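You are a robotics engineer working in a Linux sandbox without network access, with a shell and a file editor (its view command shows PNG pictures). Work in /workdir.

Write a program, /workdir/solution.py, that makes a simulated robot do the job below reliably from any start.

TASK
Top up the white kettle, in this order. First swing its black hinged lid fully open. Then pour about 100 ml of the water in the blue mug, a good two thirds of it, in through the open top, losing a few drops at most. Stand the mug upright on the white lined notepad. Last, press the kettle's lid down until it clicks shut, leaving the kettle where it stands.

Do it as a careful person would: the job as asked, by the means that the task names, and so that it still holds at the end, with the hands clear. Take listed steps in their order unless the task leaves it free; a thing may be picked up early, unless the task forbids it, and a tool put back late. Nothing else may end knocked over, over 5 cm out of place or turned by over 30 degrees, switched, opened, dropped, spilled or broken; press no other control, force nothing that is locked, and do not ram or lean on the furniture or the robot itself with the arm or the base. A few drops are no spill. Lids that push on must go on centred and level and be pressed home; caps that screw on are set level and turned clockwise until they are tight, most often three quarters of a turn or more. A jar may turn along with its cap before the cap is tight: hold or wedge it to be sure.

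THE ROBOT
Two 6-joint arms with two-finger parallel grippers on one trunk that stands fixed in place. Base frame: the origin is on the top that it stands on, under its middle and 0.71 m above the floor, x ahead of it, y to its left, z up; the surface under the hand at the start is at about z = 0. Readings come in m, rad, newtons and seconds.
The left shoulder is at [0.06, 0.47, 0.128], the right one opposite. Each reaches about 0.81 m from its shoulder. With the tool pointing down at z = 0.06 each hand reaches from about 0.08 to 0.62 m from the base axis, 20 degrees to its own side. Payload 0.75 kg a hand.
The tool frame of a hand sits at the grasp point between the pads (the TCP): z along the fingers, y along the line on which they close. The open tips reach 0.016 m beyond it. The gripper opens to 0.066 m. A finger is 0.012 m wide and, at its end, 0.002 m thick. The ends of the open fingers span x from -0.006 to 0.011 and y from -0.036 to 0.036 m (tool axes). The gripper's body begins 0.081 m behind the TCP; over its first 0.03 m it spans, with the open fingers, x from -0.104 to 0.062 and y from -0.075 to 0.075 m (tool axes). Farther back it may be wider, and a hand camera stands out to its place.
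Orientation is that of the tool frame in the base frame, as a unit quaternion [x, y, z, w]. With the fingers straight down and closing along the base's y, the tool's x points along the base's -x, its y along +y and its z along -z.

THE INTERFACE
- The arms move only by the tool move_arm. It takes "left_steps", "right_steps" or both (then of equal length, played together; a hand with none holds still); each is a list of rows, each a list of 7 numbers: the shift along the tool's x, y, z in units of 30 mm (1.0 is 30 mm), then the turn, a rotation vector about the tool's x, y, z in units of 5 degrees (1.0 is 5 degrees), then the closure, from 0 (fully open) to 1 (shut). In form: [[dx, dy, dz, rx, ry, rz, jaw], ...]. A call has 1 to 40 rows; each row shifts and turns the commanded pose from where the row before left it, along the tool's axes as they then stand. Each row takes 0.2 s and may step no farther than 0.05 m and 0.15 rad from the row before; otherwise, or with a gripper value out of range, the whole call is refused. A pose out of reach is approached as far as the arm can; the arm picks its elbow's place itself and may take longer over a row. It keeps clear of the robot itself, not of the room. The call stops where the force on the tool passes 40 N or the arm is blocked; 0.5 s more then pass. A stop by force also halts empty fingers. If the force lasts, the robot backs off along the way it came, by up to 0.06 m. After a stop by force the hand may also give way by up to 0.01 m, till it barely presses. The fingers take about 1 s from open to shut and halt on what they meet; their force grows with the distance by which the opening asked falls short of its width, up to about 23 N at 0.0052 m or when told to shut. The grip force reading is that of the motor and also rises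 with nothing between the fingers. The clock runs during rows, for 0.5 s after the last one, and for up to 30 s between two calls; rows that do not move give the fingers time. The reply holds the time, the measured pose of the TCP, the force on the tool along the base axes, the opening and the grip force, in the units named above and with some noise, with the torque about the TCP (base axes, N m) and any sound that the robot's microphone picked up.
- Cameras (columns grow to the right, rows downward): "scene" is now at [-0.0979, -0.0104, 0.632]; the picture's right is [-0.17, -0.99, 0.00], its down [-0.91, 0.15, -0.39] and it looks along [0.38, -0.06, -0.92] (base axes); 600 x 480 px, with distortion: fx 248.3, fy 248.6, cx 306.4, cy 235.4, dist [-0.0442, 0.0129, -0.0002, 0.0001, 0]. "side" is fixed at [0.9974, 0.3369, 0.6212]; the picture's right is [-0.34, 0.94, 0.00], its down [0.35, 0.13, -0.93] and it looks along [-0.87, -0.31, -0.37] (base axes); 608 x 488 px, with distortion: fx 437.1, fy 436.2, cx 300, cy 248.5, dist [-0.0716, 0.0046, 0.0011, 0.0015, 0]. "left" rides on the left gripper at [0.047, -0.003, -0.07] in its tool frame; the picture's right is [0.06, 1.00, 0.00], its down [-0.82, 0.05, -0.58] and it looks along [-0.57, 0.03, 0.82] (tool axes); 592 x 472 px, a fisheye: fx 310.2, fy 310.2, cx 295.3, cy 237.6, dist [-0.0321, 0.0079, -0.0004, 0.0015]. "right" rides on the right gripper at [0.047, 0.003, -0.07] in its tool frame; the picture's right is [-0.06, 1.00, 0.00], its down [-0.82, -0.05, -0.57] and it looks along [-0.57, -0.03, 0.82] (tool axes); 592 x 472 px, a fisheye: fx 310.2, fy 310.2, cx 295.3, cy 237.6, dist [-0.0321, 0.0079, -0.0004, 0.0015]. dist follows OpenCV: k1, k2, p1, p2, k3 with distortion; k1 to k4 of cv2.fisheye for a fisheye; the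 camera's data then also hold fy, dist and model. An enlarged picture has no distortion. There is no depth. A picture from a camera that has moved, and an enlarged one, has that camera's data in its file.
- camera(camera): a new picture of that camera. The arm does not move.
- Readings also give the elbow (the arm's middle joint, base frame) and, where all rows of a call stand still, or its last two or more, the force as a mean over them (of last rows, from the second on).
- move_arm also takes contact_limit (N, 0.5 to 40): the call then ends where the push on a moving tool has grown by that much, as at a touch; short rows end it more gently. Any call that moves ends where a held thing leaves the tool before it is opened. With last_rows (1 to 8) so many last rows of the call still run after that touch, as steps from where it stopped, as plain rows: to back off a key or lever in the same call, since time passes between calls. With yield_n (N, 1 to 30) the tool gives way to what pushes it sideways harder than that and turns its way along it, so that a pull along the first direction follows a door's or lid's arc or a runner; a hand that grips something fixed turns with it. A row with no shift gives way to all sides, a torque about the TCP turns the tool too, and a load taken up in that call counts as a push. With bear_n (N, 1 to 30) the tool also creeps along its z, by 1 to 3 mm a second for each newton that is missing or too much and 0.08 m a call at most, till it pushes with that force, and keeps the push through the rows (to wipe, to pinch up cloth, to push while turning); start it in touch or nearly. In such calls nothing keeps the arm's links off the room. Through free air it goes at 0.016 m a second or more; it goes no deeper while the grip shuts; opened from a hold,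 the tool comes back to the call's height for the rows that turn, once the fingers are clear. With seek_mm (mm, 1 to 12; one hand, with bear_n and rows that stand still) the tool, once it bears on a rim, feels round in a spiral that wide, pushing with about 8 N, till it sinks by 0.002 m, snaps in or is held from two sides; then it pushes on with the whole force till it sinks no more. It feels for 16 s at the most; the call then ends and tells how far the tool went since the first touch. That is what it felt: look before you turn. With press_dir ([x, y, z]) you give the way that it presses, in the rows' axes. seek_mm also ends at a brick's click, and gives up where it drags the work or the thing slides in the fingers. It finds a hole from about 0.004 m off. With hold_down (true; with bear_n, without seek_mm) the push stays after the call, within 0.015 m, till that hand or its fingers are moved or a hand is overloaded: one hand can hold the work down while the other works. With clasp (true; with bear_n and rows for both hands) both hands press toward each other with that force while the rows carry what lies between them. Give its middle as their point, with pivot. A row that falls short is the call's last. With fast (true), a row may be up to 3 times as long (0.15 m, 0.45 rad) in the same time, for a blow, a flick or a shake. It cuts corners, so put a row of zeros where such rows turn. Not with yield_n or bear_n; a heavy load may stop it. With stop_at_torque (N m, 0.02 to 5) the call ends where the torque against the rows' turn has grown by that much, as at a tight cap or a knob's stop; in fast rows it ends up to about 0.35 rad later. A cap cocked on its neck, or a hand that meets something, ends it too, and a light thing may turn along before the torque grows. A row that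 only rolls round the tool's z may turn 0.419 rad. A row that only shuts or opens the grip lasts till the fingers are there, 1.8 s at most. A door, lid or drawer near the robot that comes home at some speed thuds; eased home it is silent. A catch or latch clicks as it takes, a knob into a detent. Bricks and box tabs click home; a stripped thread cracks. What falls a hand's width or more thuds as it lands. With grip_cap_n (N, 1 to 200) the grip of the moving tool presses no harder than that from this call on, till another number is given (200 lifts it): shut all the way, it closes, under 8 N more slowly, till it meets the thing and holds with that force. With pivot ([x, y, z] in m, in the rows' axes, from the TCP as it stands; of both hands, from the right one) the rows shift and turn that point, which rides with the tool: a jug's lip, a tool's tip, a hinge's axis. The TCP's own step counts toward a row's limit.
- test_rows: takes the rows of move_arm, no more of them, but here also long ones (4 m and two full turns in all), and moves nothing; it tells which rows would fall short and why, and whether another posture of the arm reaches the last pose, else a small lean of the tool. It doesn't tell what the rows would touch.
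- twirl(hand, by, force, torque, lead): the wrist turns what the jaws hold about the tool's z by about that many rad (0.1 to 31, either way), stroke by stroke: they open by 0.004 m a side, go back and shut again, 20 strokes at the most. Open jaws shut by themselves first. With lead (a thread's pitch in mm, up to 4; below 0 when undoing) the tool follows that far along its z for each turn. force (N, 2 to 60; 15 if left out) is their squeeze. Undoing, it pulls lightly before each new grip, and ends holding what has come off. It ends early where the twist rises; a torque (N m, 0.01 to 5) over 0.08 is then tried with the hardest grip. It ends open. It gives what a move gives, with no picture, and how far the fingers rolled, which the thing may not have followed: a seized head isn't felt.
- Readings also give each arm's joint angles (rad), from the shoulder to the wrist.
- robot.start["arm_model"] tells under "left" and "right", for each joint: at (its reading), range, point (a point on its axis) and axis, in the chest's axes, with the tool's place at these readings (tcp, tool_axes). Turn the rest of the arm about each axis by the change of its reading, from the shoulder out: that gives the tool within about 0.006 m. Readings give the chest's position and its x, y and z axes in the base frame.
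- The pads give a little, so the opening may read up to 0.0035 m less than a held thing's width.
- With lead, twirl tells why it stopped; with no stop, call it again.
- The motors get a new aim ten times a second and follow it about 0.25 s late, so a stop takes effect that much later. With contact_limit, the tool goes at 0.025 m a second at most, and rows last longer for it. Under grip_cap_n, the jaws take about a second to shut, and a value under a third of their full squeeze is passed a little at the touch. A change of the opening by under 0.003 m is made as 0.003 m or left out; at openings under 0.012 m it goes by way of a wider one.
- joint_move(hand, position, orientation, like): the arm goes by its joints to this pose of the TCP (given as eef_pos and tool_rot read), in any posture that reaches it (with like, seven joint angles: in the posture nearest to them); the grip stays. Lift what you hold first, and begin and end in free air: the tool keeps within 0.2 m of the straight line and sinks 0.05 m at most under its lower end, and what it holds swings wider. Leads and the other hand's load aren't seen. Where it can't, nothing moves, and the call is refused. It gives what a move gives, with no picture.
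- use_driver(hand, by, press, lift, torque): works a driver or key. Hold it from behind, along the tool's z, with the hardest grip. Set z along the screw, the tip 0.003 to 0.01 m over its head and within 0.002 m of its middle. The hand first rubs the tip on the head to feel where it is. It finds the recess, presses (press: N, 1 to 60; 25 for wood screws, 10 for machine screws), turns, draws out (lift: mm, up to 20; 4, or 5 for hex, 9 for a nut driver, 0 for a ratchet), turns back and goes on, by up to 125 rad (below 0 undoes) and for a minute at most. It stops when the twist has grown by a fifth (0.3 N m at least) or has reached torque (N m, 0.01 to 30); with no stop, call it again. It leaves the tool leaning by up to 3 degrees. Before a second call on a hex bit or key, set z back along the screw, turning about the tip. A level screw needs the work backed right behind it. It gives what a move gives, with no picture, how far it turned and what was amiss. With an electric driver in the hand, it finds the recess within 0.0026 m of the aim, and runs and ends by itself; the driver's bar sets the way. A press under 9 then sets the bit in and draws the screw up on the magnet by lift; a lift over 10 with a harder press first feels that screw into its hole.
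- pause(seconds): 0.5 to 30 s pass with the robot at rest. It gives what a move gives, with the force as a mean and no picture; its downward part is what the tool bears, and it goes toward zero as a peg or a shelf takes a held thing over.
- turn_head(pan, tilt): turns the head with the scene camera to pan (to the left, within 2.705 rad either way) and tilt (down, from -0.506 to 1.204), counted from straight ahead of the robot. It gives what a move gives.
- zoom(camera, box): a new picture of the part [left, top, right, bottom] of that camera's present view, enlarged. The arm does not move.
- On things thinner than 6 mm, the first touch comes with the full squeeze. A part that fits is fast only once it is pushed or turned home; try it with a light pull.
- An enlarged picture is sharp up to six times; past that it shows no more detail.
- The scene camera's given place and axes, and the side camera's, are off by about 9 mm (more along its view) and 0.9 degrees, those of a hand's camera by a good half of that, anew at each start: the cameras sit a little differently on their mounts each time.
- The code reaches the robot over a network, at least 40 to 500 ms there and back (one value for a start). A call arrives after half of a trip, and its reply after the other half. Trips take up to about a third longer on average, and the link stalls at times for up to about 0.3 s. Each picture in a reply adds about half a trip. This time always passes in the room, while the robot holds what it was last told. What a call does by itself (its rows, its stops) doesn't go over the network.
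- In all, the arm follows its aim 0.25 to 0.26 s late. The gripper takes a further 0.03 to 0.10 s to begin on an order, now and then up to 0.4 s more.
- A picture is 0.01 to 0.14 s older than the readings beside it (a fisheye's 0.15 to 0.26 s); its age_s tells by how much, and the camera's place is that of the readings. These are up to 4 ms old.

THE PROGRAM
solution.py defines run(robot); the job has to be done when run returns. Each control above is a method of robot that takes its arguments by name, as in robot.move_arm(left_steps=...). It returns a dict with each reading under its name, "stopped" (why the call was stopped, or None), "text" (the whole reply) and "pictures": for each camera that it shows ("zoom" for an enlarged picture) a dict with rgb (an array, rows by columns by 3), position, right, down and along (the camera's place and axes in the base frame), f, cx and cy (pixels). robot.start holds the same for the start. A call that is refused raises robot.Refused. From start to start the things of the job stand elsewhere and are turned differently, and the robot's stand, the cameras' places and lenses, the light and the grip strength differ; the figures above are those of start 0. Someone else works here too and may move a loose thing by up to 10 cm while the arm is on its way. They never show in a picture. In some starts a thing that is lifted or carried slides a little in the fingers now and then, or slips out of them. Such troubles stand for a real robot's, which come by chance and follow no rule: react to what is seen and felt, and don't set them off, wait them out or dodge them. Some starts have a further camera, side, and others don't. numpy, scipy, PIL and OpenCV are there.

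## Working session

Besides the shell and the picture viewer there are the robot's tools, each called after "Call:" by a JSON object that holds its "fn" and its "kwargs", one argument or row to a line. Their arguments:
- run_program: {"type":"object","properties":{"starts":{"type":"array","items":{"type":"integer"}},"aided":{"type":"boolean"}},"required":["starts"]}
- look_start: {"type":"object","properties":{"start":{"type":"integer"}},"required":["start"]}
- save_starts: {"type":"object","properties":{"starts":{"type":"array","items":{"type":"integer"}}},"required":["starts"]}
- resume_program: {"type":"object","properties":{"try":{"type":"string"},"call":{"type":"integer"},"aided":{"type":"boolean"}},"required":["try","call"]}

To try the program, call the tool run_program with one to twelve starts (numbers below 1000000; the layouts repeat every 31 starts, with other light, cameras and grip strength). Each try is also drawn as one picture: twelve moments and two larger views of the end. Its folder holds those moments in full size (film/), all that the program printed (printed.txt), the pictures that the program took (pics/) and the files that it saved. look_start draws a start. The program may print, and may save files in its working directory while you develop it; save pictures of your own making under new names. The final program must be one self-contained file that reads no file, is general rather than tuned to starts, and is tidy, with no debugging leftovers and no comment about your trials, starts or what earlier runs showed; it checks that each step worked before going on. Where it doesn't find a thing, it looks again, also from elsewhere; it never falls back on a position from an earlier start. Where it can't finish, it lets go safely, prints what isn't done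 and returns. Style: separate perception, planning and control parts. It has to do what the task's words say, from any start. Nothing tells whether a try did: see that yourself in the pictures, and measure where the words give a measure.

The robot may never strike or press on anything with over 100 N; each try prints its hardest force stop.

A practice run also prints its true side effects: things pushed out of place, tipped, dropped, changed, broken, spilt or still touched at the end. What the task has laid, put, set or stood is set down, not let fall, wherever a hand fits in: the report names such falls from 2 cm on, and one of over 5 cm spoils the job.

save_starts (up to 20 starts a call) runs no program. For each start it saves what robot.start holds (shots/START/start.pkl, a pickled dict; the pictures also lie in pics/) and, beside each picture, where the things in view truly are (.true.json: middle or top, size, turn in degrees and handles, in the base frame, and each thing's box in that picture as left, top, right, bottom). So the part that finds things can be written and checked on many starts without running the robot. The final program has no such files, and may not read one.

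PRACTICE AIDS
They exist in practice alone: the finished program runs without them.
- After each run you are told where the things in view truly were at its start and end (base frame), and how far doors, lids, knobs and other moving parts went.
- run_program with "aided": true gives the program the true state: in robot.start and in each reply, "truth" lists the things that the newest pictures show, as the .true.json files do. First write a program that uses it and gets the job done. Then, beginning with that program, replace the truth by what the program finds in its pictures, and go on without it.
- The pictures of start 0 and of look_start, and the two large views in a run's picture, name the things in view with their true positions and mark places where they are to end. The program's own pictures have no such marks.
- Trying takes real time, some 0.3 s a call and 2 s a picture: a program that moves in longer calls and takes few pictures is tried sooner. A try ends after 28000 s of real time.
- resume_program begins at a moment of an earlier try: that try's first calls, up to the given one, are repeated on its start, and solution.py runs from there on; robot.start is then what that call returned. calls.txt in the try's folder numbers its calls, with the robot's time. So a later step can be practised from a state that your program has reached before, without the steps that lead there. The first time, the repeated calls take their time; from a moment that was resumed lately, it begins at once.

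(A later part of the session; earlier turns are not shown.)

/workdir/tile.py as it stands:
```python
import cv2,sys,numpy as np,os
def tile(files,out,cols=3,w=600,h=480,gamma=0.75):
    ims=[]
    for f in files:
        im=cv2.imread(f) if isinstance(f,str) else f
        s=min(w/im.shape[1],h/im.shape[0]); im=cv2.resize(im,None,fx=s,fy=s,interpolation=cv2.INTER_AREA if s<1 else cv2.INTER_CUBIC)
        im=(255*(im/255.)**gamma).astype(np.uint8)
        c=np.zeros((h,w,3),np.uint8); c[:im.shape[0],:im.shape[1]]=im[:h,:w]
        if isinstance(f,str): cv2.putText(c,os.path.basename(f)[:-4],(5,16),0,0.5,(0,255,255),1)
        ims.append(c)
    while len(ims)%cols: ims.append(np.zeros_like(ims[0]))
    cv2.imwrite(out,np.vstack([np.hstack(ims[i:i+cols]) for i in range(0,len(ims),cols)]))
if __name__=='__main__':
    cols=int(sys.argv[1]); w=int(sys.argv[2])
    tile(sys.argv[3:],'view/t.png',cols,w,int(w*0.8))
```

View /workdir/view/t.png

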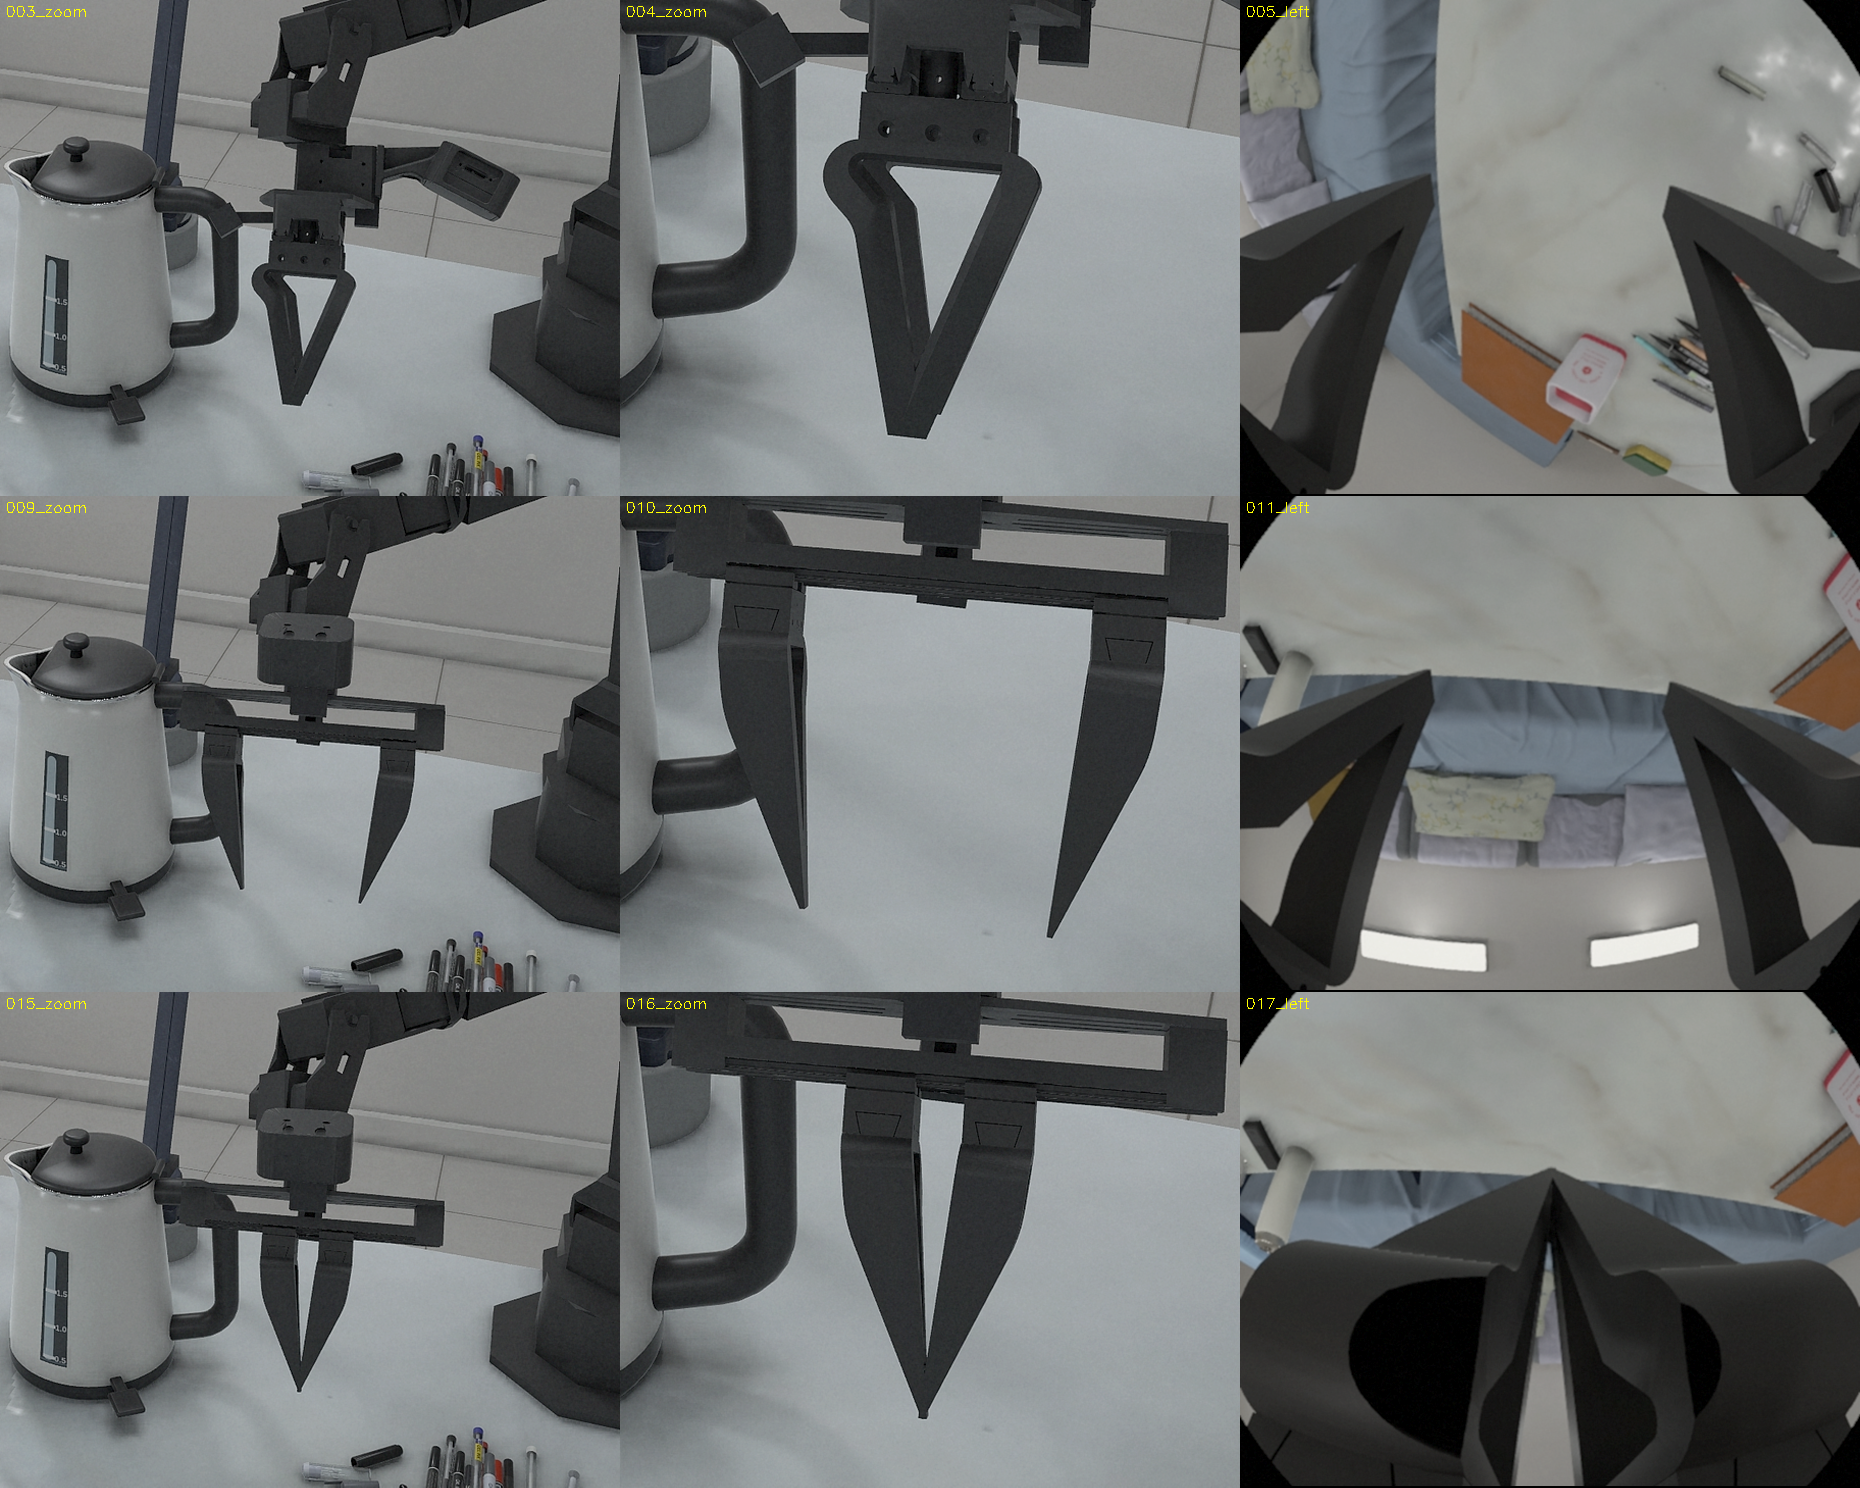

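```bash
cd /workdir; mkdir -p exp; cat > exp/lib.py <<'E'
import numpy as np, pickle, time, cv2
from scipy.spatial.transform import Rotation as Rot
Z=np.array([0,0,1.])
def unit(v): v=np.asarray(v,float); return v/np.linalg.norm(v)
def rot(axis,a): return Rot.from_rotvec(unit(axis)*a).as_matrix()
def flat(a): return np.array([np.cos(a),np.sin(a),0.])
def frame(z,y):
    z=unit(z); y=unit(y-z*(y@z)); return np.stack([np.cross(y,z),y,z],1)
def proj(c,p):
    d=np.array(p)-c['position']; x,y,z=d@c['right'],d@c['down'],d@c['along']
    if c.get('model')=='fisheye':
        r=np.hypot(x,y); th=np.arctan2(r,z); k=c['dist']; td=th*(1+k[0]*th**2+k[1]*th**4+k[2]*th**6+k[3]*th**8)
        return np.array([c['cx']+c['f']*td*x/r,c['cy']+c['f']*td*y/r])
    x,y=x/z,y/z
    if c.get('model')=='radial':
        k=c['dist'];r2=x*x+y*y;s=1+k[0]*r2+k[1]*r2*r2; x,y=x*s,y*s
    return np.array([c['cx']+c['f']*x,c['cy']+c['f']*y])
LOG=[]
class Arm:
    def __init__(s,robot,h):
        s.robot=robot;s.h=h;s.r=robot.start;s.p,s.R=s.pose();s.jaw=0. if s.r[h+'_finger_gap']>0.06 else 1.
    def pose(s): return np.array(s.r[s.h+'_eef_pos']),Rot.from_quat(s.r[s.h+'_tool_rot']).as_matrix()
    def show(s,tag=''):
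        r=s.r;h=s.h;p,R=s.pose()
        extra=[l for l in r['text'].split('\n') if not l.startswith(('left','right','chest','head','clock'))]
        print(tag,r['clock'],p,'err',np.round((p-s.p)*1000,1),np.round(np.degrees(Rot.from_matrix(R@s.R.T).as_rotvec()),1),'F',r[h+'_contact_force'],'gap',r[h+'_finger_gap'],r[h+'_grasp_force'],r['stopped'],extra)
    def path(s,poses,jaw=None,step=0.03,turn=0.12,**kw):
        if jaw is not None: s.jaw=jaw
        rows=[];p,R=s.p,s.R
        for p1,R1 in poses:
            p0,R0=p,R;rv=Rot.from_matrix(R0.T@R1).as_rotvec()
            n=max(1,int(np.ceil(max(np.linalg.norm(p1-p0)/step,np.linalg.norm(rv)/turn))))
            for i in range(1,n+1):
                pn=p0+(p1-p0)*i/n;Rn=R0@Rot.from_rotvec(rv*i/n).as_matrix()
                rows.append([float(v) for v in [*(R.T@(pn-p)/0.03),*(Rot.from_matrix(R.T@Rn).as_rotvec()/np.radians(5)),s.jaw]])
                p,R=pn,Rn
        s.p,s.R=p,R
        for i in range(0,len(rows),40):
            s.r=s.robot.move_arm(**{s.h+'_steps':rows[i:i+40]},**kw); LOG.append(('move',s.r))
            if s.r['stopped']: s.show('STOP'); s.p,s.R=s.pose(); break
        return s.r
    def to(s,p,R=None,**kw): return s.path([(np.array(p,float),s.R if R is None else R)],**kw)
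    def settle(s,p,R,n=3):
        for i in range(n):
            pm,Rm=s.pose()
            if np.linalg.norm(pm-p)<0.0012: break
            s.to(s.p+(p-pm),R@Rm.T@s.R)
    def grip(s,jaw,**kw): return s.path([(s.p,s.R)]*2,jaw=jaw,**kw)
    def jump(s,p,R,**kw):
        s.r=s.robot.joint_move(hand=s.h,position=[float(v) for v in p],orientation=[float(v) for v in Rot.from_matrix(R).as_quat()],**kw); s.p,s.R=np.array(p,float),R; LOG.append(('move',s.r))
def truth(r): return {t['name']:t for t in r['truth']}
def zoom(robot,cam,p,size,c=None):
    c=c or robot.start['pictures'][cam]; u=proj(c,p); h=0.5*size*c['f']/((np.array(p)-c['position'])@c['along'])
    H,W=c['rgb'].shape[:2]
    r=robot.zoom(camera=cam,box=[float(max(0,u[0]-1.25*h)),float(max(0,u[1]-h)),float(min(W,u[0]+1.25*h)),float(min(H,u[1]+h))]); LOG.append((cam+'zoom',r)); return r
def cam(robot,c):
    r=robot.camera(camera=c); LOG.append((c,r)); return r
def tr(r,*names):
    T=truth(r)
    for n in names:
        t=T.get(n); print('    ',n,{k:t[k] for k in ('centre','yaw','tilt','now','handles') if k in t} if t else None, {k:v for k,v in (t or {}).items() if k not in ('name','centre','yaw','tilt','now','handles','size','foot_top_z','moves','axis','pivot','shut_open')})
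def run(robot):
    try: main(robot)
    finally: pickle.dump(LOG,open('log.pkl','wb'))
E
cat > exp/e1.py <<'E'
def main(robot):
    T=truth(robot.start); L=T['kettle lid']; knob=np.array(L['handles'][0]); piv=np.array(L['pivot']); ax=unit(L['axis'])
    a=Arm(robot,'left')
    R=frame(-Z,-ax)
    a.jump(knob+Z*0.08,R); a.settle(knob+Z*0.08,R); a.show('above')
    cam(robot,'left')
    a.to(knob+Z*0.03,jaw=0.4); a.settle(knob+Z*0.03,R); a.show('above')
    cam(robot,'left'); zoom(robot,'side',knob,0.12); zoom(robot,'scene',knob,0.12)
    p0=knob+Z*0.007
    a.to(p0,step=0.01); a.settle(p0,R); a.show('at')
    cam(robot,'left'); zoom(robot,'side',knob,0.12); zoom(robot,'scene',knob,0.12)
    a.grip(1,grip_cap_n=12); a.show('grip')
    r=zoom(robot,'side',knob,0.12); tr(r,'kettle lid','kettle')
    off=a.p-p0
    last=0
    for ang in (5,10,20,40,60,75,82):
        poses=[]
        for t in np.arange(last+2.5,ang+0.6,2.5):
            k=piv+rot(ax,np.radians(t))@(knob-piv); Rt=rot(ax,np.radians(t*0.6))
            poses.append((k+Rt@(p0-knob)+off,Rt@R))
        last=ang
        a.path(poses); a.show(str(ang))
        r=zoom(robot,'side',knob,0.25); tr(r,'kettle lid','kettle')
    a.grip(0.3); a.show('open')
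    a.to(a.p-a.R[:,2]*0.06)
    r=zoom(robot,'side',knob,0.25); tr(r,'kettle lid','kettle')
    a.to(a.p+np.array([0,0.1,0.02]))
    r=zoom(robot,'scene',knob,0.25); tr(r,'kettle lid','kettle')
E
cat exp/lib.py exp/e1.py > solution.py
```

```text
(no output)
```

Call:
{"fn": "run_program", "kwargs": {
  "starts": [0],
  "aided": true
}}

```text
start 0: the program crashed; ended at 0 s after 1 calls; force stops 0; side effects: none; picture: runs/005_start0/film.png
truly, at the start (base frame, m): kettle lid middle [0.209, 0.013, 0.199], turned to -0.0 degrees (shut 0.0, open 82.0); mug middle [0.137, -0.245, 0.048], turned -81.0 degrees; kettle middle [0.206, 0.041, 0.098], turned 97.0 degrees; scribble pad middle [0.319, -0.271, 0.005], turned 72.0 degrees; wooden pen tray middle [0.285, -0.5, 0.012], turned 0.0 degrees; frosted gel pen middle [0.3, 0.431, 0.004], turned -97.0 degrees; grey twin-tip pen middle [0.337, 0.506, 0.004], turned -100.0 degrees; black sign pen middle [0.357, 0.489, 0.005], turned -99.0 degrees; broad pen nib middle [0.276, 0.516, 0.004], turned to 0.0 degrees (shut 0.0, open 2.0); long double marker cap middle [0.302, 0.533, 0.006], turned 81.0 degrees; peach gel pen middle [0.346, 0.515, 0.005], turned -99.0 degrees; thick black marker middle [0.332, 0.553, 0.008], turned -97.0 degrees; white gel pen middle [0.286, 0.406, 0.004], turned -90.0 degrees; grey twin marker middle [0.324, 0.376, 0.011], turned -88.0 degrees; black double marker middle [0.367, 0.522, 0.005], turned -99.0 degrees; white gel pen cap middle [0.34, 0.406, 0.004], turned -90.0 degrees
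truly, at the end (base frame, m): kettle lid middle [0.209, 0.013, 0.199], turned to -0.0 degrees (shut 0.0, open 82.0); mug middle [0.137, -0.245, 0.048], turned -81.0 degrees; kettle middle [0.206, 0.041, 0.098], turned 97.0 degrees; scribble pad middle [0.319, -0.271, 0.005], turned 72.0 degrees; wooden pen tray middle [0.285, -0.5, 0.012], turned 0.0 degrees; frosted gel pen middle [0.3, 0.431, 0.004], turned -97.0 degrees; grey twin-tip pen middle [0.337, 0.506, 0.004], turned -100.0 degrees; black sign pen middle [0.357, 0.489, 0.005], turned -99.0 degrees; broad pen nib middle [0.276, 0.516, 0.004], turned to 0.0 degrees (shut 0.0, open 2.0); long double marker cap middle [0.302, 0.533, 0.006], turned 81.0 degrees; peach gel pen middle [0.346, 0.515, 0.005], turned -99.0 degrees; thick black marker middle [0.332, 0.553, 0.008], turned -97.0 degrees; white gel pen middle [0.286, 0.406, 0.004], turned -90.0 degrees; grey twin marker middle [0.324, 0.376, 0.011], turned -88.0 degrees; black double marker middle [0.367, 0.522, 0.005], turned -99.0 degrees; white gel pen cap middle [0.34, 0.406, 0.004], turned -90.0 degrees
truly, parts that move: kettle lid turns from 0 (shut) to 82 (open) degrees: -0 at the start, -0 to -0 on the way, -0 at the end; broad pen nib turns from 0 (shut) to 2 (open) degrees: 0 at the start, 0 to 0 on the way, 0 at the end
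Traceback (most recent call last):
  File "solution.py", line 63, in run
    try: main(robot)
         ~~~~^^^^^^^
  File "solution.py", line 69, in main
    a.jump(knob+Z*0.08,R); a.settle(knob+Z*0.08,R); a.show('above')
    ~~~~~~^^^^^^^^^^^^^^^
  File "solution.py", line 50, in jump
    s.r=s.robot.joint_move(hand=s.h,position=[float(v) for v in p],orientation=[float(v) for v in Rot.from_matrix(R).as_quat()],**kw); s.p,s.R=np.array(p,float),R; LOG.append(('move',s.r))
        ~~~~~~~~~~~~~~~~~~^^^^^^^^^^^^^^^^^^^^^^^^^^^^^^^^^^^^^^^^^^^^^^^^^^^^^^^^^^^^^^^^^^^^^^^^^^^^^^^^^^^^^^^^^^^^^^^^^^^^^^^^^^^
Refused: it found no way there; nothing moved
```

```bash
cd /workdir; cat >> exp/lib.py <<'E'
LIM=np.array([[-3.054,3.054],[-1.815,1.2217],[0.035,3.107],[-3.054,3.054],[-1.8326,2.199],[-3.054,3.054]])
def Ry(a): return rot([0,1,0],a)
def Rz(a): return rot([0,0,1],a)
def ik(h,p,R):
    S=np.array([0.06,0.47 if h=='left' else -0.47,0.128]); w=p-0.2*R[:,2]-S
    q1=np.arctan2(w[1],w[0]); r=np.hypot(w[0],w[1]); d=np.linalg.norm(w); L1=np.hypot(.3,.06)
    c=(d*d-L1*L1-.09)/(2*L1*.3)
    if abs(c)>1: return None
    e=np.arccos(c); a=np.arctan2(r,w[2])-np.arctan2(.3*np.sin(e),L1+.3*np.cos(e)); off=np.arctan2(.06,.3)
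    q2=a-off;q3=e+off
    M=(Rz(q1)@Ry(q2+q3)).T@R
    q5=np.arccos(M[2,2]); q4=np.arctan2(M[1,2],M[0,2]); q6=np.arctan2(M[2,1],-M[2,0])
    return np.array([q1,q2,q3,q4,q5,q6])
E
sed -i 's/R=frame(-Z,-ax)/R=rot(ax,np.radians(20))@frame(-Z,-ax); print(ik("left",knob-R[:,2]*0.08,R)); Zt=-R[:,2]/; s/knob+Z\*/knob+Zt*/g; s/t\*0.6/t*0.4/' exp/e1.py; cat exp/lib.py exp/e1.py > solution.py; cat > rs.py <<'E'
E
grep -n Zt exp/e1.py
```

```text
4:    R=rot(ax,np.radians(20))@frame(-Z,-ax); print(ik("left",knob-R[:,2]*0.08,R)); Zt=-R[:,2]
5:    a.jump(knob+Zt*0.08,R); a.settle(knob+Zt*0.08,R); a.show('above')
7:    a.to(knob+Zt*0.03,jaw=0.4); a.settle(knob+Zt*0.03,R); a.show('above')
9:    p0=knob+Zt*0.007
```

Call:
{"fn": "run_program", "kwargs": {
  "starts": [0],
  "aided": true
}}

```text
start 0: the program ran to its end; ended at 40 s after 39 calls; force stops 0; side effects: none; picture: runs/006_start0/film.png
truly, at the start (base frame, m): kettle lid middle [0.209, 0.013, 0.199], turned to -0.0 degrees (shut 0.0, open 82.0); mug middle [0.137, -0.245, 0.048], turned -81.0 degrees; kettle middle [0.206, 0.041, 0.098], turned 97.0 degrees; scribble pad middle [0.319, -0.271, 0.005], turned 72.0 degrees; wooden pen tray middle [0.285, -0.5, 0.012], turned 0.0 degrees; frosted gel pen middle [0.3, 0.431, 0.004], turned -97.0 degrees; grey twin-tip pen middle [0.337, 0.506, 0.004], turned -100.0 degrees; black sign pen middle [0.357, 0.489, 0.005], turned -99.0 degrees; broad pen nib middle [0.276, 0.516, 0.004], turned to 0.0 degrees (shut 0.0, open 2.0); long double marker cap middle [0.302, 0.533, 0.006], turned 81.0 degrees; peach gel pen middle [0.346, 0.515, 0.005], turned -99.0 degrees; thick black marker middle [0.332, 0.553, 0.008], turned -97.0 degrees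; white gel pen middle [0.286, 0.406, 0.004], turned -90.0 degrees; grey twin marker middle [0.324, 0.376, 0.011], turned -88.0 degrees; black double marker middle [0.367, 0.522, 0.005], turned -99.0 degrees; white gel pen cap middle [0.34, 0.406, 0.004], turned -90.0 degrees
truly, at the end (base frame, m): kettle lid middle [0.203, 0.063, 0.256], turned to 82.0 degrees (shut 0.0, open 82.0); mug middle [0.137, -0.245, 0.048], turned -81.0 degrees; kettle middle [0.206, 0.041, 0.098], turned 97.0 degrees; scribble pad middle [0.319, -0.271, 0.005], turned 72.0 degrees; wooden pen tray middle [0.285, -0.5, 0.012], turned 0.0 degrees; brush pen cap middle [0.271, 0.286, 0.005], turned -137.0 degrees; rollerball cap middle [0.304, 0.258, 0.005], turned 12.0 degrees; short black twin marker cap middle [0.258, 0.332, 0.004], turned 90.0 degrees; clipped twin-tip pen cap middle [0.313, 0.272, 0.005], turned -158.0 degrees; short fine liner cap middle [0.256, 0.351, 0.004], turned 90.0 degrees; short grey twin marker cap middle [0.26, 0.374, 0.011], turned 92.0 degrees; thick marker cap middle [0.342, 0.263, 0.007], turned -125.0 degrees; short double marker cap middle [0.308, 0.316, 0.004], turned 123.0 degrees; black gel pen middle [0.298, 0.342, 0.004], turned -90.0 degrees; blue gel pen middle [0.29, 0.364, 0.009], turned -89.0 degrees; black twin marker middle [0.322, 0.332, 0.004], turned -90.0 degrees
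truly, parts that move: kettle lid turns from 0 (shut) to 82 (open) degrees: -0 at the start, -0 to 82 on the way, 82 at the end; broad pen nib turns from 0 (shut) to 2 (open) degrees: 0 at the start, 0 to 0 on the way, 0 at the end; kettle switch turns from 0 (shut) to 14 (open) degrees: -0 at the start, -0 to -0 on the way, 0 at the end; right table drawer slides from 0 (shut) to 280 (open) mm: 0 at the start, 0 to 0 on the way, 0 at the end
5, 0.134, 0.113]]} {}
10 21.7 [ 0.2135 -0.0011  0.2293] err [  3.1  -3.8 -19.2] [2.3 0.4 0.2] F [8.6, -21.5, 6.5] gap 0.0232 10.6 None []
     kettle lid {'centre': [0.209, 0.013, 0.199], 'now': 0.5, 'handles': [[0.211, -0.003, 0.223]]} {}
     kettle {'centre': [0.206, 0.041, 0.098], 'yaw': 97.0, 'tilt': 0, 'handles': [[0.195, 0.134, 0.113]]} {}
20 23.7 [0.212  0.0054 0.2435] err [  2.5  -5.  -16.4] [2.2 0.3 0.1] F [6.6, -18.9, 7.6] gap 0.0232 10.9 None []
     kettle lid {'centre': [0.208, 0.015, 0.211], 'now': 11.7, 'handles': [[0.21, 0.004, 0.237]]} {}
     kettle {'centre': [0.206, 0.041, 0.098], 'yaw': 97.0, 'tilt': 0, 'handles': [[0.195, 0.134, 0.113]]} {}
40 26.5 [0.2094 0.0265 0.2672] err [  2.4  -4.4 -10.6] [ 1.1  0.5 -0.1] F [7.2, -16.4, 9.0] gap 0.0232 10.7 None []
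     kettle lid {'centre': [0.207, 0.024, 0.232], 'now': 34.2, 'handles': [[0.207, 0.024, 0.26]]} {}
     kettle {'centre': [0.206, 0.041, 0.098], 'yaw': 97.0, 'tilt': 0, 'handles': [[0.195, 0.134, 0.113]]} {}
60 29.3 [0.2067 0.0529 0.2814] err [ 2.8 -3.6 -6.3] [ 0.8 -0.   0.2] F [5.1, -12.8, 9.9] gap 0.0232 11.0 None []
     kettle lid {'centre': [0.205, 0.039, 0.247], 'now': 56.4, 'handles': [[0.205, 0.05, 0.274]]} {}
     kettle {'centre': [0.206, 0.041, 0.098], 'yaw': 97.0, 'tilt': 0, 'handles': [[0.195, 0.134, 0.113]]} {}
75 31.8 [0.2049 0.0746 0.285 ] err [ 3.5 -2.5 -4.1] [ 0.6 -0.   0.3] F [5.3, -9.0, 10.1] gap 0.0232 10.8 None []
     kettle lid {'centre': [0.204, 0.053, 0.254], 'now': 72.2, 'handles': [[0.202, 0.071, 0.277]]} {}
     kettle {'centre': [0.206, 0.041, 0.098], 'yaw': 97.0, 'tilt': 0, 'handles': [[0.195, 0.134, 0.113]]} {}
82 33.6 [0.2033 0.086  0.2844] err [ 3.2 -1.5 -3.4] [ 0.7 -0.1  0.3] F [6.5, -8.7, 9.6] gap 0.0232 11.1 None []
     kettle lid {'centre': [0.203, 0.061, 0.256], 'now': 80.4, 'handles': [[0.201, 0.082, 0.276]]} {}
     kettle {'centre': [0.206, 0.041, 0.098], 'yaw': 97.0, 'tilt': 0, 'handles': [[0.195, 0.134, 0.113]]} {}
open 35.6 [0.2018 0.0865 0.2832] err [ 1.7 -1.  -4.6] [0.8 0.1 0.2] F [3.6, -5.8, 3.8] gap 0.0462 0.1 None []
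     kettle lid {'centre': [0.203, 0.063, 0.256], 'now': 82.0, 'handles': [[0.201, 0.084, 0.276]]} {}
     kettle {'centre': [0.206, 0.041, 0.098], 'yaw': 97.0, 'tilt': 0, 'handles': [[0.195, 0.134, 0.113]]} {}
     kettle lid {'centre': [0.203, 0.063, 0.256], 'now': 82.0, 'handles': [[0.201, 0.084, 0.276]]} {}
     kettle {'centre': [0.206, 0.041, 0.098], 'yaw': 97.0, 'tilt': 0, 'handles': [[0.195, 0.134, 0.113]]} {}
```

```bash
cd /workdir; head -12 runs/006_start0/printed.txt | cut -c1-220;  python3 tile.py 4 480 $(ls runs/006_start0/pics/*.png | grep -v 000_ | sed -n '1,8p;13,18p')
```

```text
[-1.21492257  0.17764764  1.14927796 -0.08017486  1.47478951  0.22923825]
above 5.3 [0.2078 0.0216 0.296 ] err [  0.7  -2.8 -12.9] [ 1.6  0.4 -0.4] F [-2.5, 5.2, -7.5] gap 0.0661 0.0 None []
above 9.2 [0.2099 0.0067 0.2505] err [ 0.   1.2 -7.4] [ 1.3  0.4 -0. ] F [-6.3, 15.9, -9.2] gap 0.04 0.0 None []
at 15.0 [ 0.2115 -0.0014  0.2285] err [ 0.5  1.4 -7.6] [ 1.1  0.3 -0. ] F [-5.5, 16.5, -8.5] gap 0.04 0.1 None []
grip 18.3 [ 0.2133 -0.0018  0.2289] err [ 2.3  1.  -7.2] [1.1 0.  0.1] F [-2.2, 7.2, 0.6] gap 0.0232 10.9 None []
     kettle lid {'centre': [0.209, 0.013, 0.199], 'now': 0.0, 'handles': [[0.212, -0.003, 0.222]]} {}
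     kettle {'centre': [0.206, 0.041, 0.098], 'yaw': 97.0, 'tilt': 0, 'handles': [[0.195, 0.134, 0.113]]} {}
5 20.0 [ 0.2133 -0.0018  0.2288] err [  2.6  -1.5 -13.6] [2.1 0.2 0. ] F [5.9, -14.0, 7.9] gap 0.0232 11.1 None []
     kettle lid {'centre': [0.209, 0.013, 0.199], 'now': -0.0, 'handles': [[0.212, -0.003, 0.222]]} {}
     kettle {'centre': [0.206, 0.041, 0.098], 'yaw': 97.0, 'tilt': 0, 'handles': [[0.195, 0.134, 0.113]]} {}
10 21.7 [ 0.2135 -0.0011  0.2293] err [  3.1  -3.8 -19.2] [2.3 0.4 0.2] F [8.6, -21.5, 6.5] gap 0.0232 10.6 None []
     kettle lid {'centre': [0.209, 0.013, 0.199], 'now': 0.5, 'handles': [[0.211, -0.003, 0.223]]} {}
```

View /workdir/view/t.png

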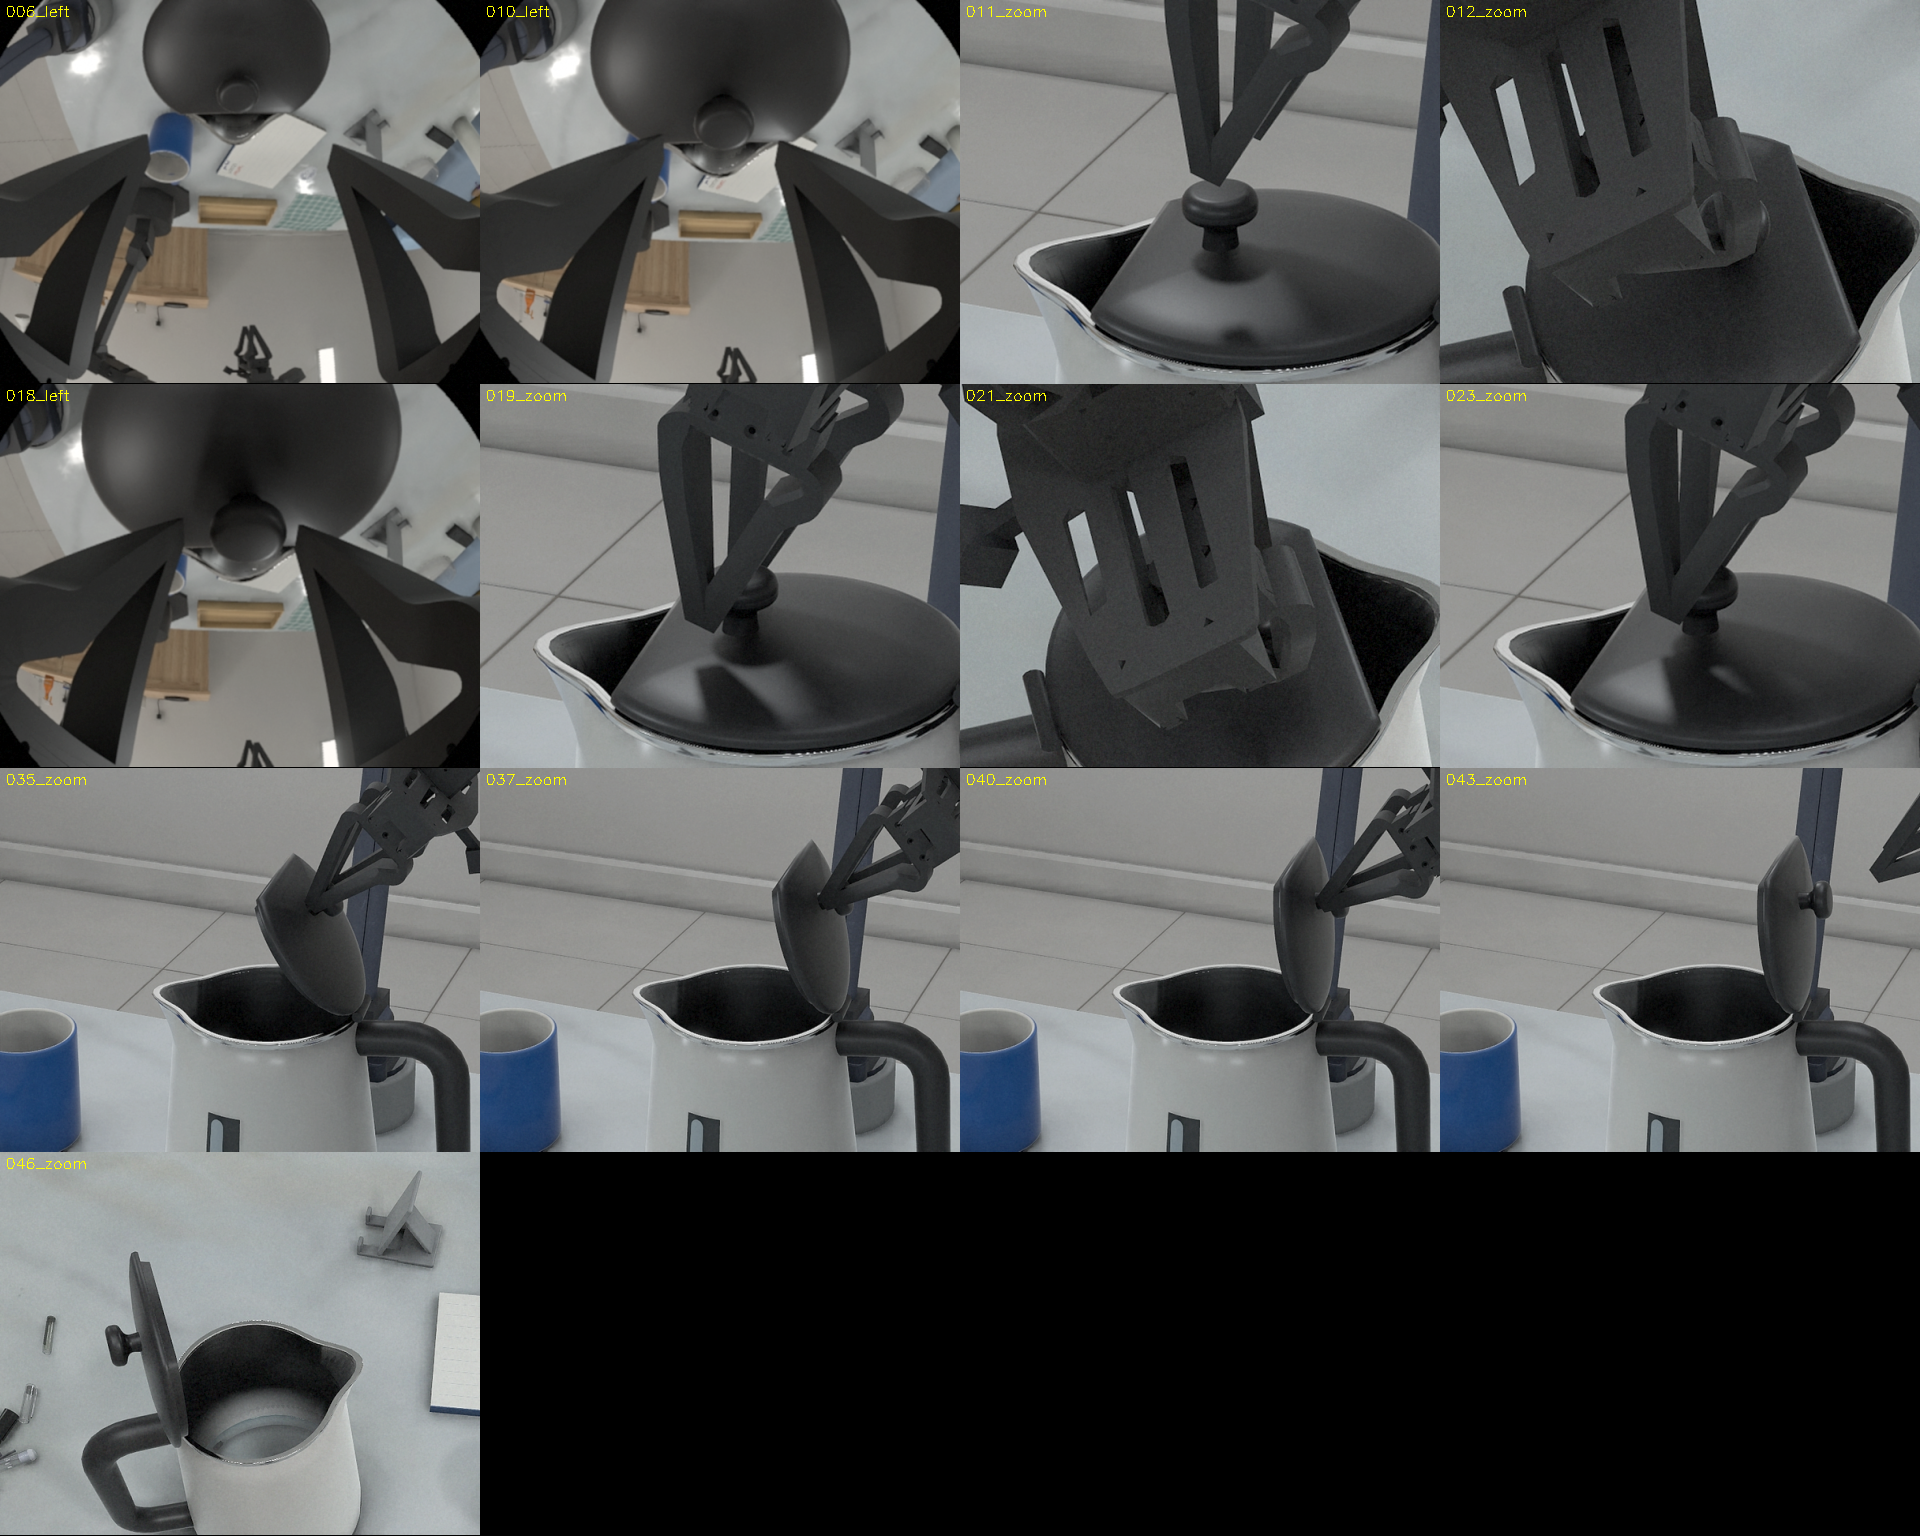

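```bash
cd /workdir; cat >> exp/lib.py <<'E'
def like(h,q):
    s=-1 if h=='left' else 1
    return [float(v) for v in (s*q[0],q[1],0,q[2],s*q[3],q[4],s*q[5])]
def open_lid(robot,h='left',t0=20,k=0.4,sgn=-1):
    T=truth(robot.start); L=T['kettle lid']; knob=np.array(L['handles'][0]); piv=np.array(L['pivot']); ax=unit(L['axis'])
    a=Arm(robot,h); home=(a.p,a.R)
    R=rot(ax,np.radians(t0))@frame(-Z,sgn*ax); Zt=-R[:,2]
    a.jump(knob+Zt*0.07,R); a.to(knob+Zt*0.03,jaw=0.4); a.settle(knob+Zt*0.03,R)
    p0=knob+Zt*0.007
    a.to(a.p-Zt*0.023,step=0.01); a.settle(p0,R)
    a.grip(1,grip_cap_n=12); a.show('grip'); off=a.p-p0
    poses=[]
    for t in np.arange(2.5,83,2.5):
        kk=piv+rot(ax,np.radians(t))@(knob-piv); Rt=rot(ax,np.radians(t*k)); poses.append((kk+Rt@(p0-knob)+off,Rt@R))
    a.path(poses); a.grip(0.3); a.to(a.p-a.R[:,2]*0.06); a.jump(*home)
    return a
def both(robot,p,size=0.25):
    r=zoom(robot,'side',p,size); r=zoom(robot,'scene',p,size); return r
E
cat > exp/e2.py <<'E'
def main(robot):
    open_lid(robot)
    T=truth(robot.start); M=T['mug']; hd=flat(np.radians(M['yaw'])); c=np.array(M['centre']); c[2]=0
    print(c,M)
    a=Arm(robot,'right')
    pitch=np.radians(45)
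    z=-hd*np.cos(pitch)-Z*np.sin(pitch); y=np.cross(Z,hd)
    R=frame(z,y)
    if R[2,0]<0: R=frame(z,-y)
    g=c+hd*0.062+Z*0.07
    print(ik('right',g,R),ik('right',g-z*0.06,R))
    a.jump(g-z*0.06+Z*0.02,R); a.to(g-z*0.04,jaw=0.3); a.settle(g-z*0.04,R); cam(robot,'right')
    a.to(a.p+z*0.04,step=0.01); a.settle(g,R); a.show('at'); cam(robot,'right'); both(robot,g,0.15)
    a.grip(1,grip_cap_n=200); a.show('grip'); cam(robot,'right'); tr(both(robot,g,0.15),'mug')
    a.to(a.p+Z*0.06,step=0.01); a.show('lift'); cam(robot,'right'); tr(both(robot,g+Z*0.05,0.2),'mug')
    a.to(a.p,rot(hd,np.radians(35))@a.R,turn=0.05); a.show('tilt'); tr(both(robot,g+Z*0.05,0.2),'mug')
    a.to(a.p,rot(hd,np.radians(-35))@a.R,turn=0.05); a.show('tilt'); tr(both(robot,g+Z*0.05,0.2),'mug')
E
cat exp/lib.py exp/e2.py > solution.py
```

```text
(no output)
```

Call:
{"fn": "run_program", "kwargs": {
  "starts": [18],
  "aided": true
}}

```text
start 18: the program crashed; ended at 0 s after 1 calls; force stops 0; side effects: none; picture: runs/007_start18/film.png
truly, at the start (base frame, m): kettle lid middle [0.294, -0.059, 0.199], turned to -0.0 degrees (shut 0.0, open 82.0); mug middle [0.101, -0.148, 0.048], turned -124.0 degrees; kettle middle [0.294, -0.031, 0.098], turned 89.0 degrees; scribble pad middle [0.367, -0.27, 0.005], turned 169.0 degrees; thick black marker middle [0.332, 0.503, 0.008], turned -97.0 degrees; long double marker cap middle [0.302, 0.483, 0.006], turned 81.0 degrees; broad pen nib middle [0.276, 0.466, 0.004], turned to 0.0 degrees (shut 0.0, open 2.0); grey twin-tip pen middle [0.337, 0.456, 0.004], turned -100.0 degrees; peach gel pen middle [0.346, 0.465, 0.005], turned -99.0 degrees; black sign pen middle [0.357, 0.439, 0.005], turned -99.0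 degrees; black double marker middle [0.367, 0.472, 0.005], turned -99.0 degrees; black brush pen middle [0.373, 0.484, 0.005], turned -98.0 degrees; olive gel pen middle [0.333, 0.529, 0.004], turned -94.0 degrees; wooden pen tray middle [0.285, -0.55, 0.012], turned 0.0 degrees; frosted gel pen middle [0.3, 0.381, 0.004], turned -97.0 degrees; grey rollerball pen middle [0.334, 0.565, 0.005], turned -92.0 degrees
truly, at the end (base frame, m): kettle lid middle [0.294, -0.059, 0.199], turned to -0.0 degrees (shut 0.0, open 82.0); mug middle [0.101, -0.148, 0.048], turned -124.0 degrees; kettle middle [0.294, -0.031, 0.098], turned 89.0 degrees; scribble pad middle [0.367, -0.27, 0.005], turned 169.0 degrees; thick black marker middle [0.332, 0.503, 0.008], turned -97.0 degrees; long double marker cap middle [0.302, 0.483, 0.006], turned 81.0 degrees; broad pen nib middle [0.276, 0.466, 0.004], turned to 0.0 degrees (shut 0.0, open 2.0); grey twin-tip pen middle [0.337, 0.456, 0.004], turned -100.0 degrees; peach gel pen middle [0.346, 0.465, 0.005], turned -99.0 degrees; black sign pen middle [0.357, 0.439, 0.005], turned -99.0 degrees; black double marker middle [0.367, 0.472, 0.005], turned -99.0 degrees; black brush pen middle [0.373, 0.484, 0.005], turned -98.0 degrees; olive gel pen middle [0.333, 0.529, 0.004], turned -94.0 degrees; wooden pen tray middle [0.285, -0.55, 0.012], turned 0.0 degrees; frosted gel pen middle [0.3, 0.381, 0.004], turned -97.0 degrees; grey rollerball pen middle [0.334, 0.565, 0.005], turned -92.0 degrees
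truly, parts that move: kettle lid turns from 0 (shut) to 82 (open) degrees: -0 at the start, -0 to -0 on the way, -0 at the end; broad pen nib turns from 0 (shut) to 2 (open) degrees: 0 at the start, 0 to 0 on the way, 0 at the end
Traceback (most recent call last):
  File "solution.py", line 63, in run
    try: main(robot)
         ~~~~^^^^^^^
  File "solution.py", line 97, in main
    open_lid(robot)
    ~~~~~~~~^^^^^^^
  File "solution.py", line 85, in open_lid
    a.jump(knob+Zt*0.07,R); a.to(knob+Zt*0.03,jaw=0.4); a.settle(knob+Zt*0.03,R)
    ~~~~~~^^^^^^^^^^^^^^^^
  File "solution.py", line 50, in jump
    s.r=s.robot.joint_move(hand=s.h,position=[float(v) for v in p],orientation=[float(v) for v in Rot.from_matrix(R).as_quat()],**kw); s.p,s.R=np.array(p,float),R; LOG.append(('move',s.r))
        ~~~~~~~~~~~~~~~~~~^^^^^^^^^^^^^^^^^^^^^^^^^^^^^^^^^^^^^^^^^^^^^^^^^^^^^^^^^^^^^^^^^^^^^^^^^^^^^^^^^^^^^^^^^^^^^^^^^^^^^^^^^^^
Refused: it found no way there; nothing moved
```

```bash
cd /workdir; sed -i 's/    open_lid(robot)/    open_lid(robot,t0=45,k=0.3)/' exp/e2.py; cat exp/lib.py exp/e2.py > solution.py; python3 -c "
exec(open('exp/lib.py').read())
ax=np.array([-1.,0.01,0]);R=rot(ax,np.radians(45))@frame(-Z,-ax);print(ik('left',np.array([0.294,-0.075,0.222]),R),ik('left',np.array([0.294,-0.075,0.222])-0.07*R[:,2],R))"
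```

```text
[-1.04274195  0.38359392  1.25499092 -0.49933939  0.85833238  0.74182532] [-0.98308976  0.22542646  1.32563361 -0.50577204  0.96374741  0.75464343]
```

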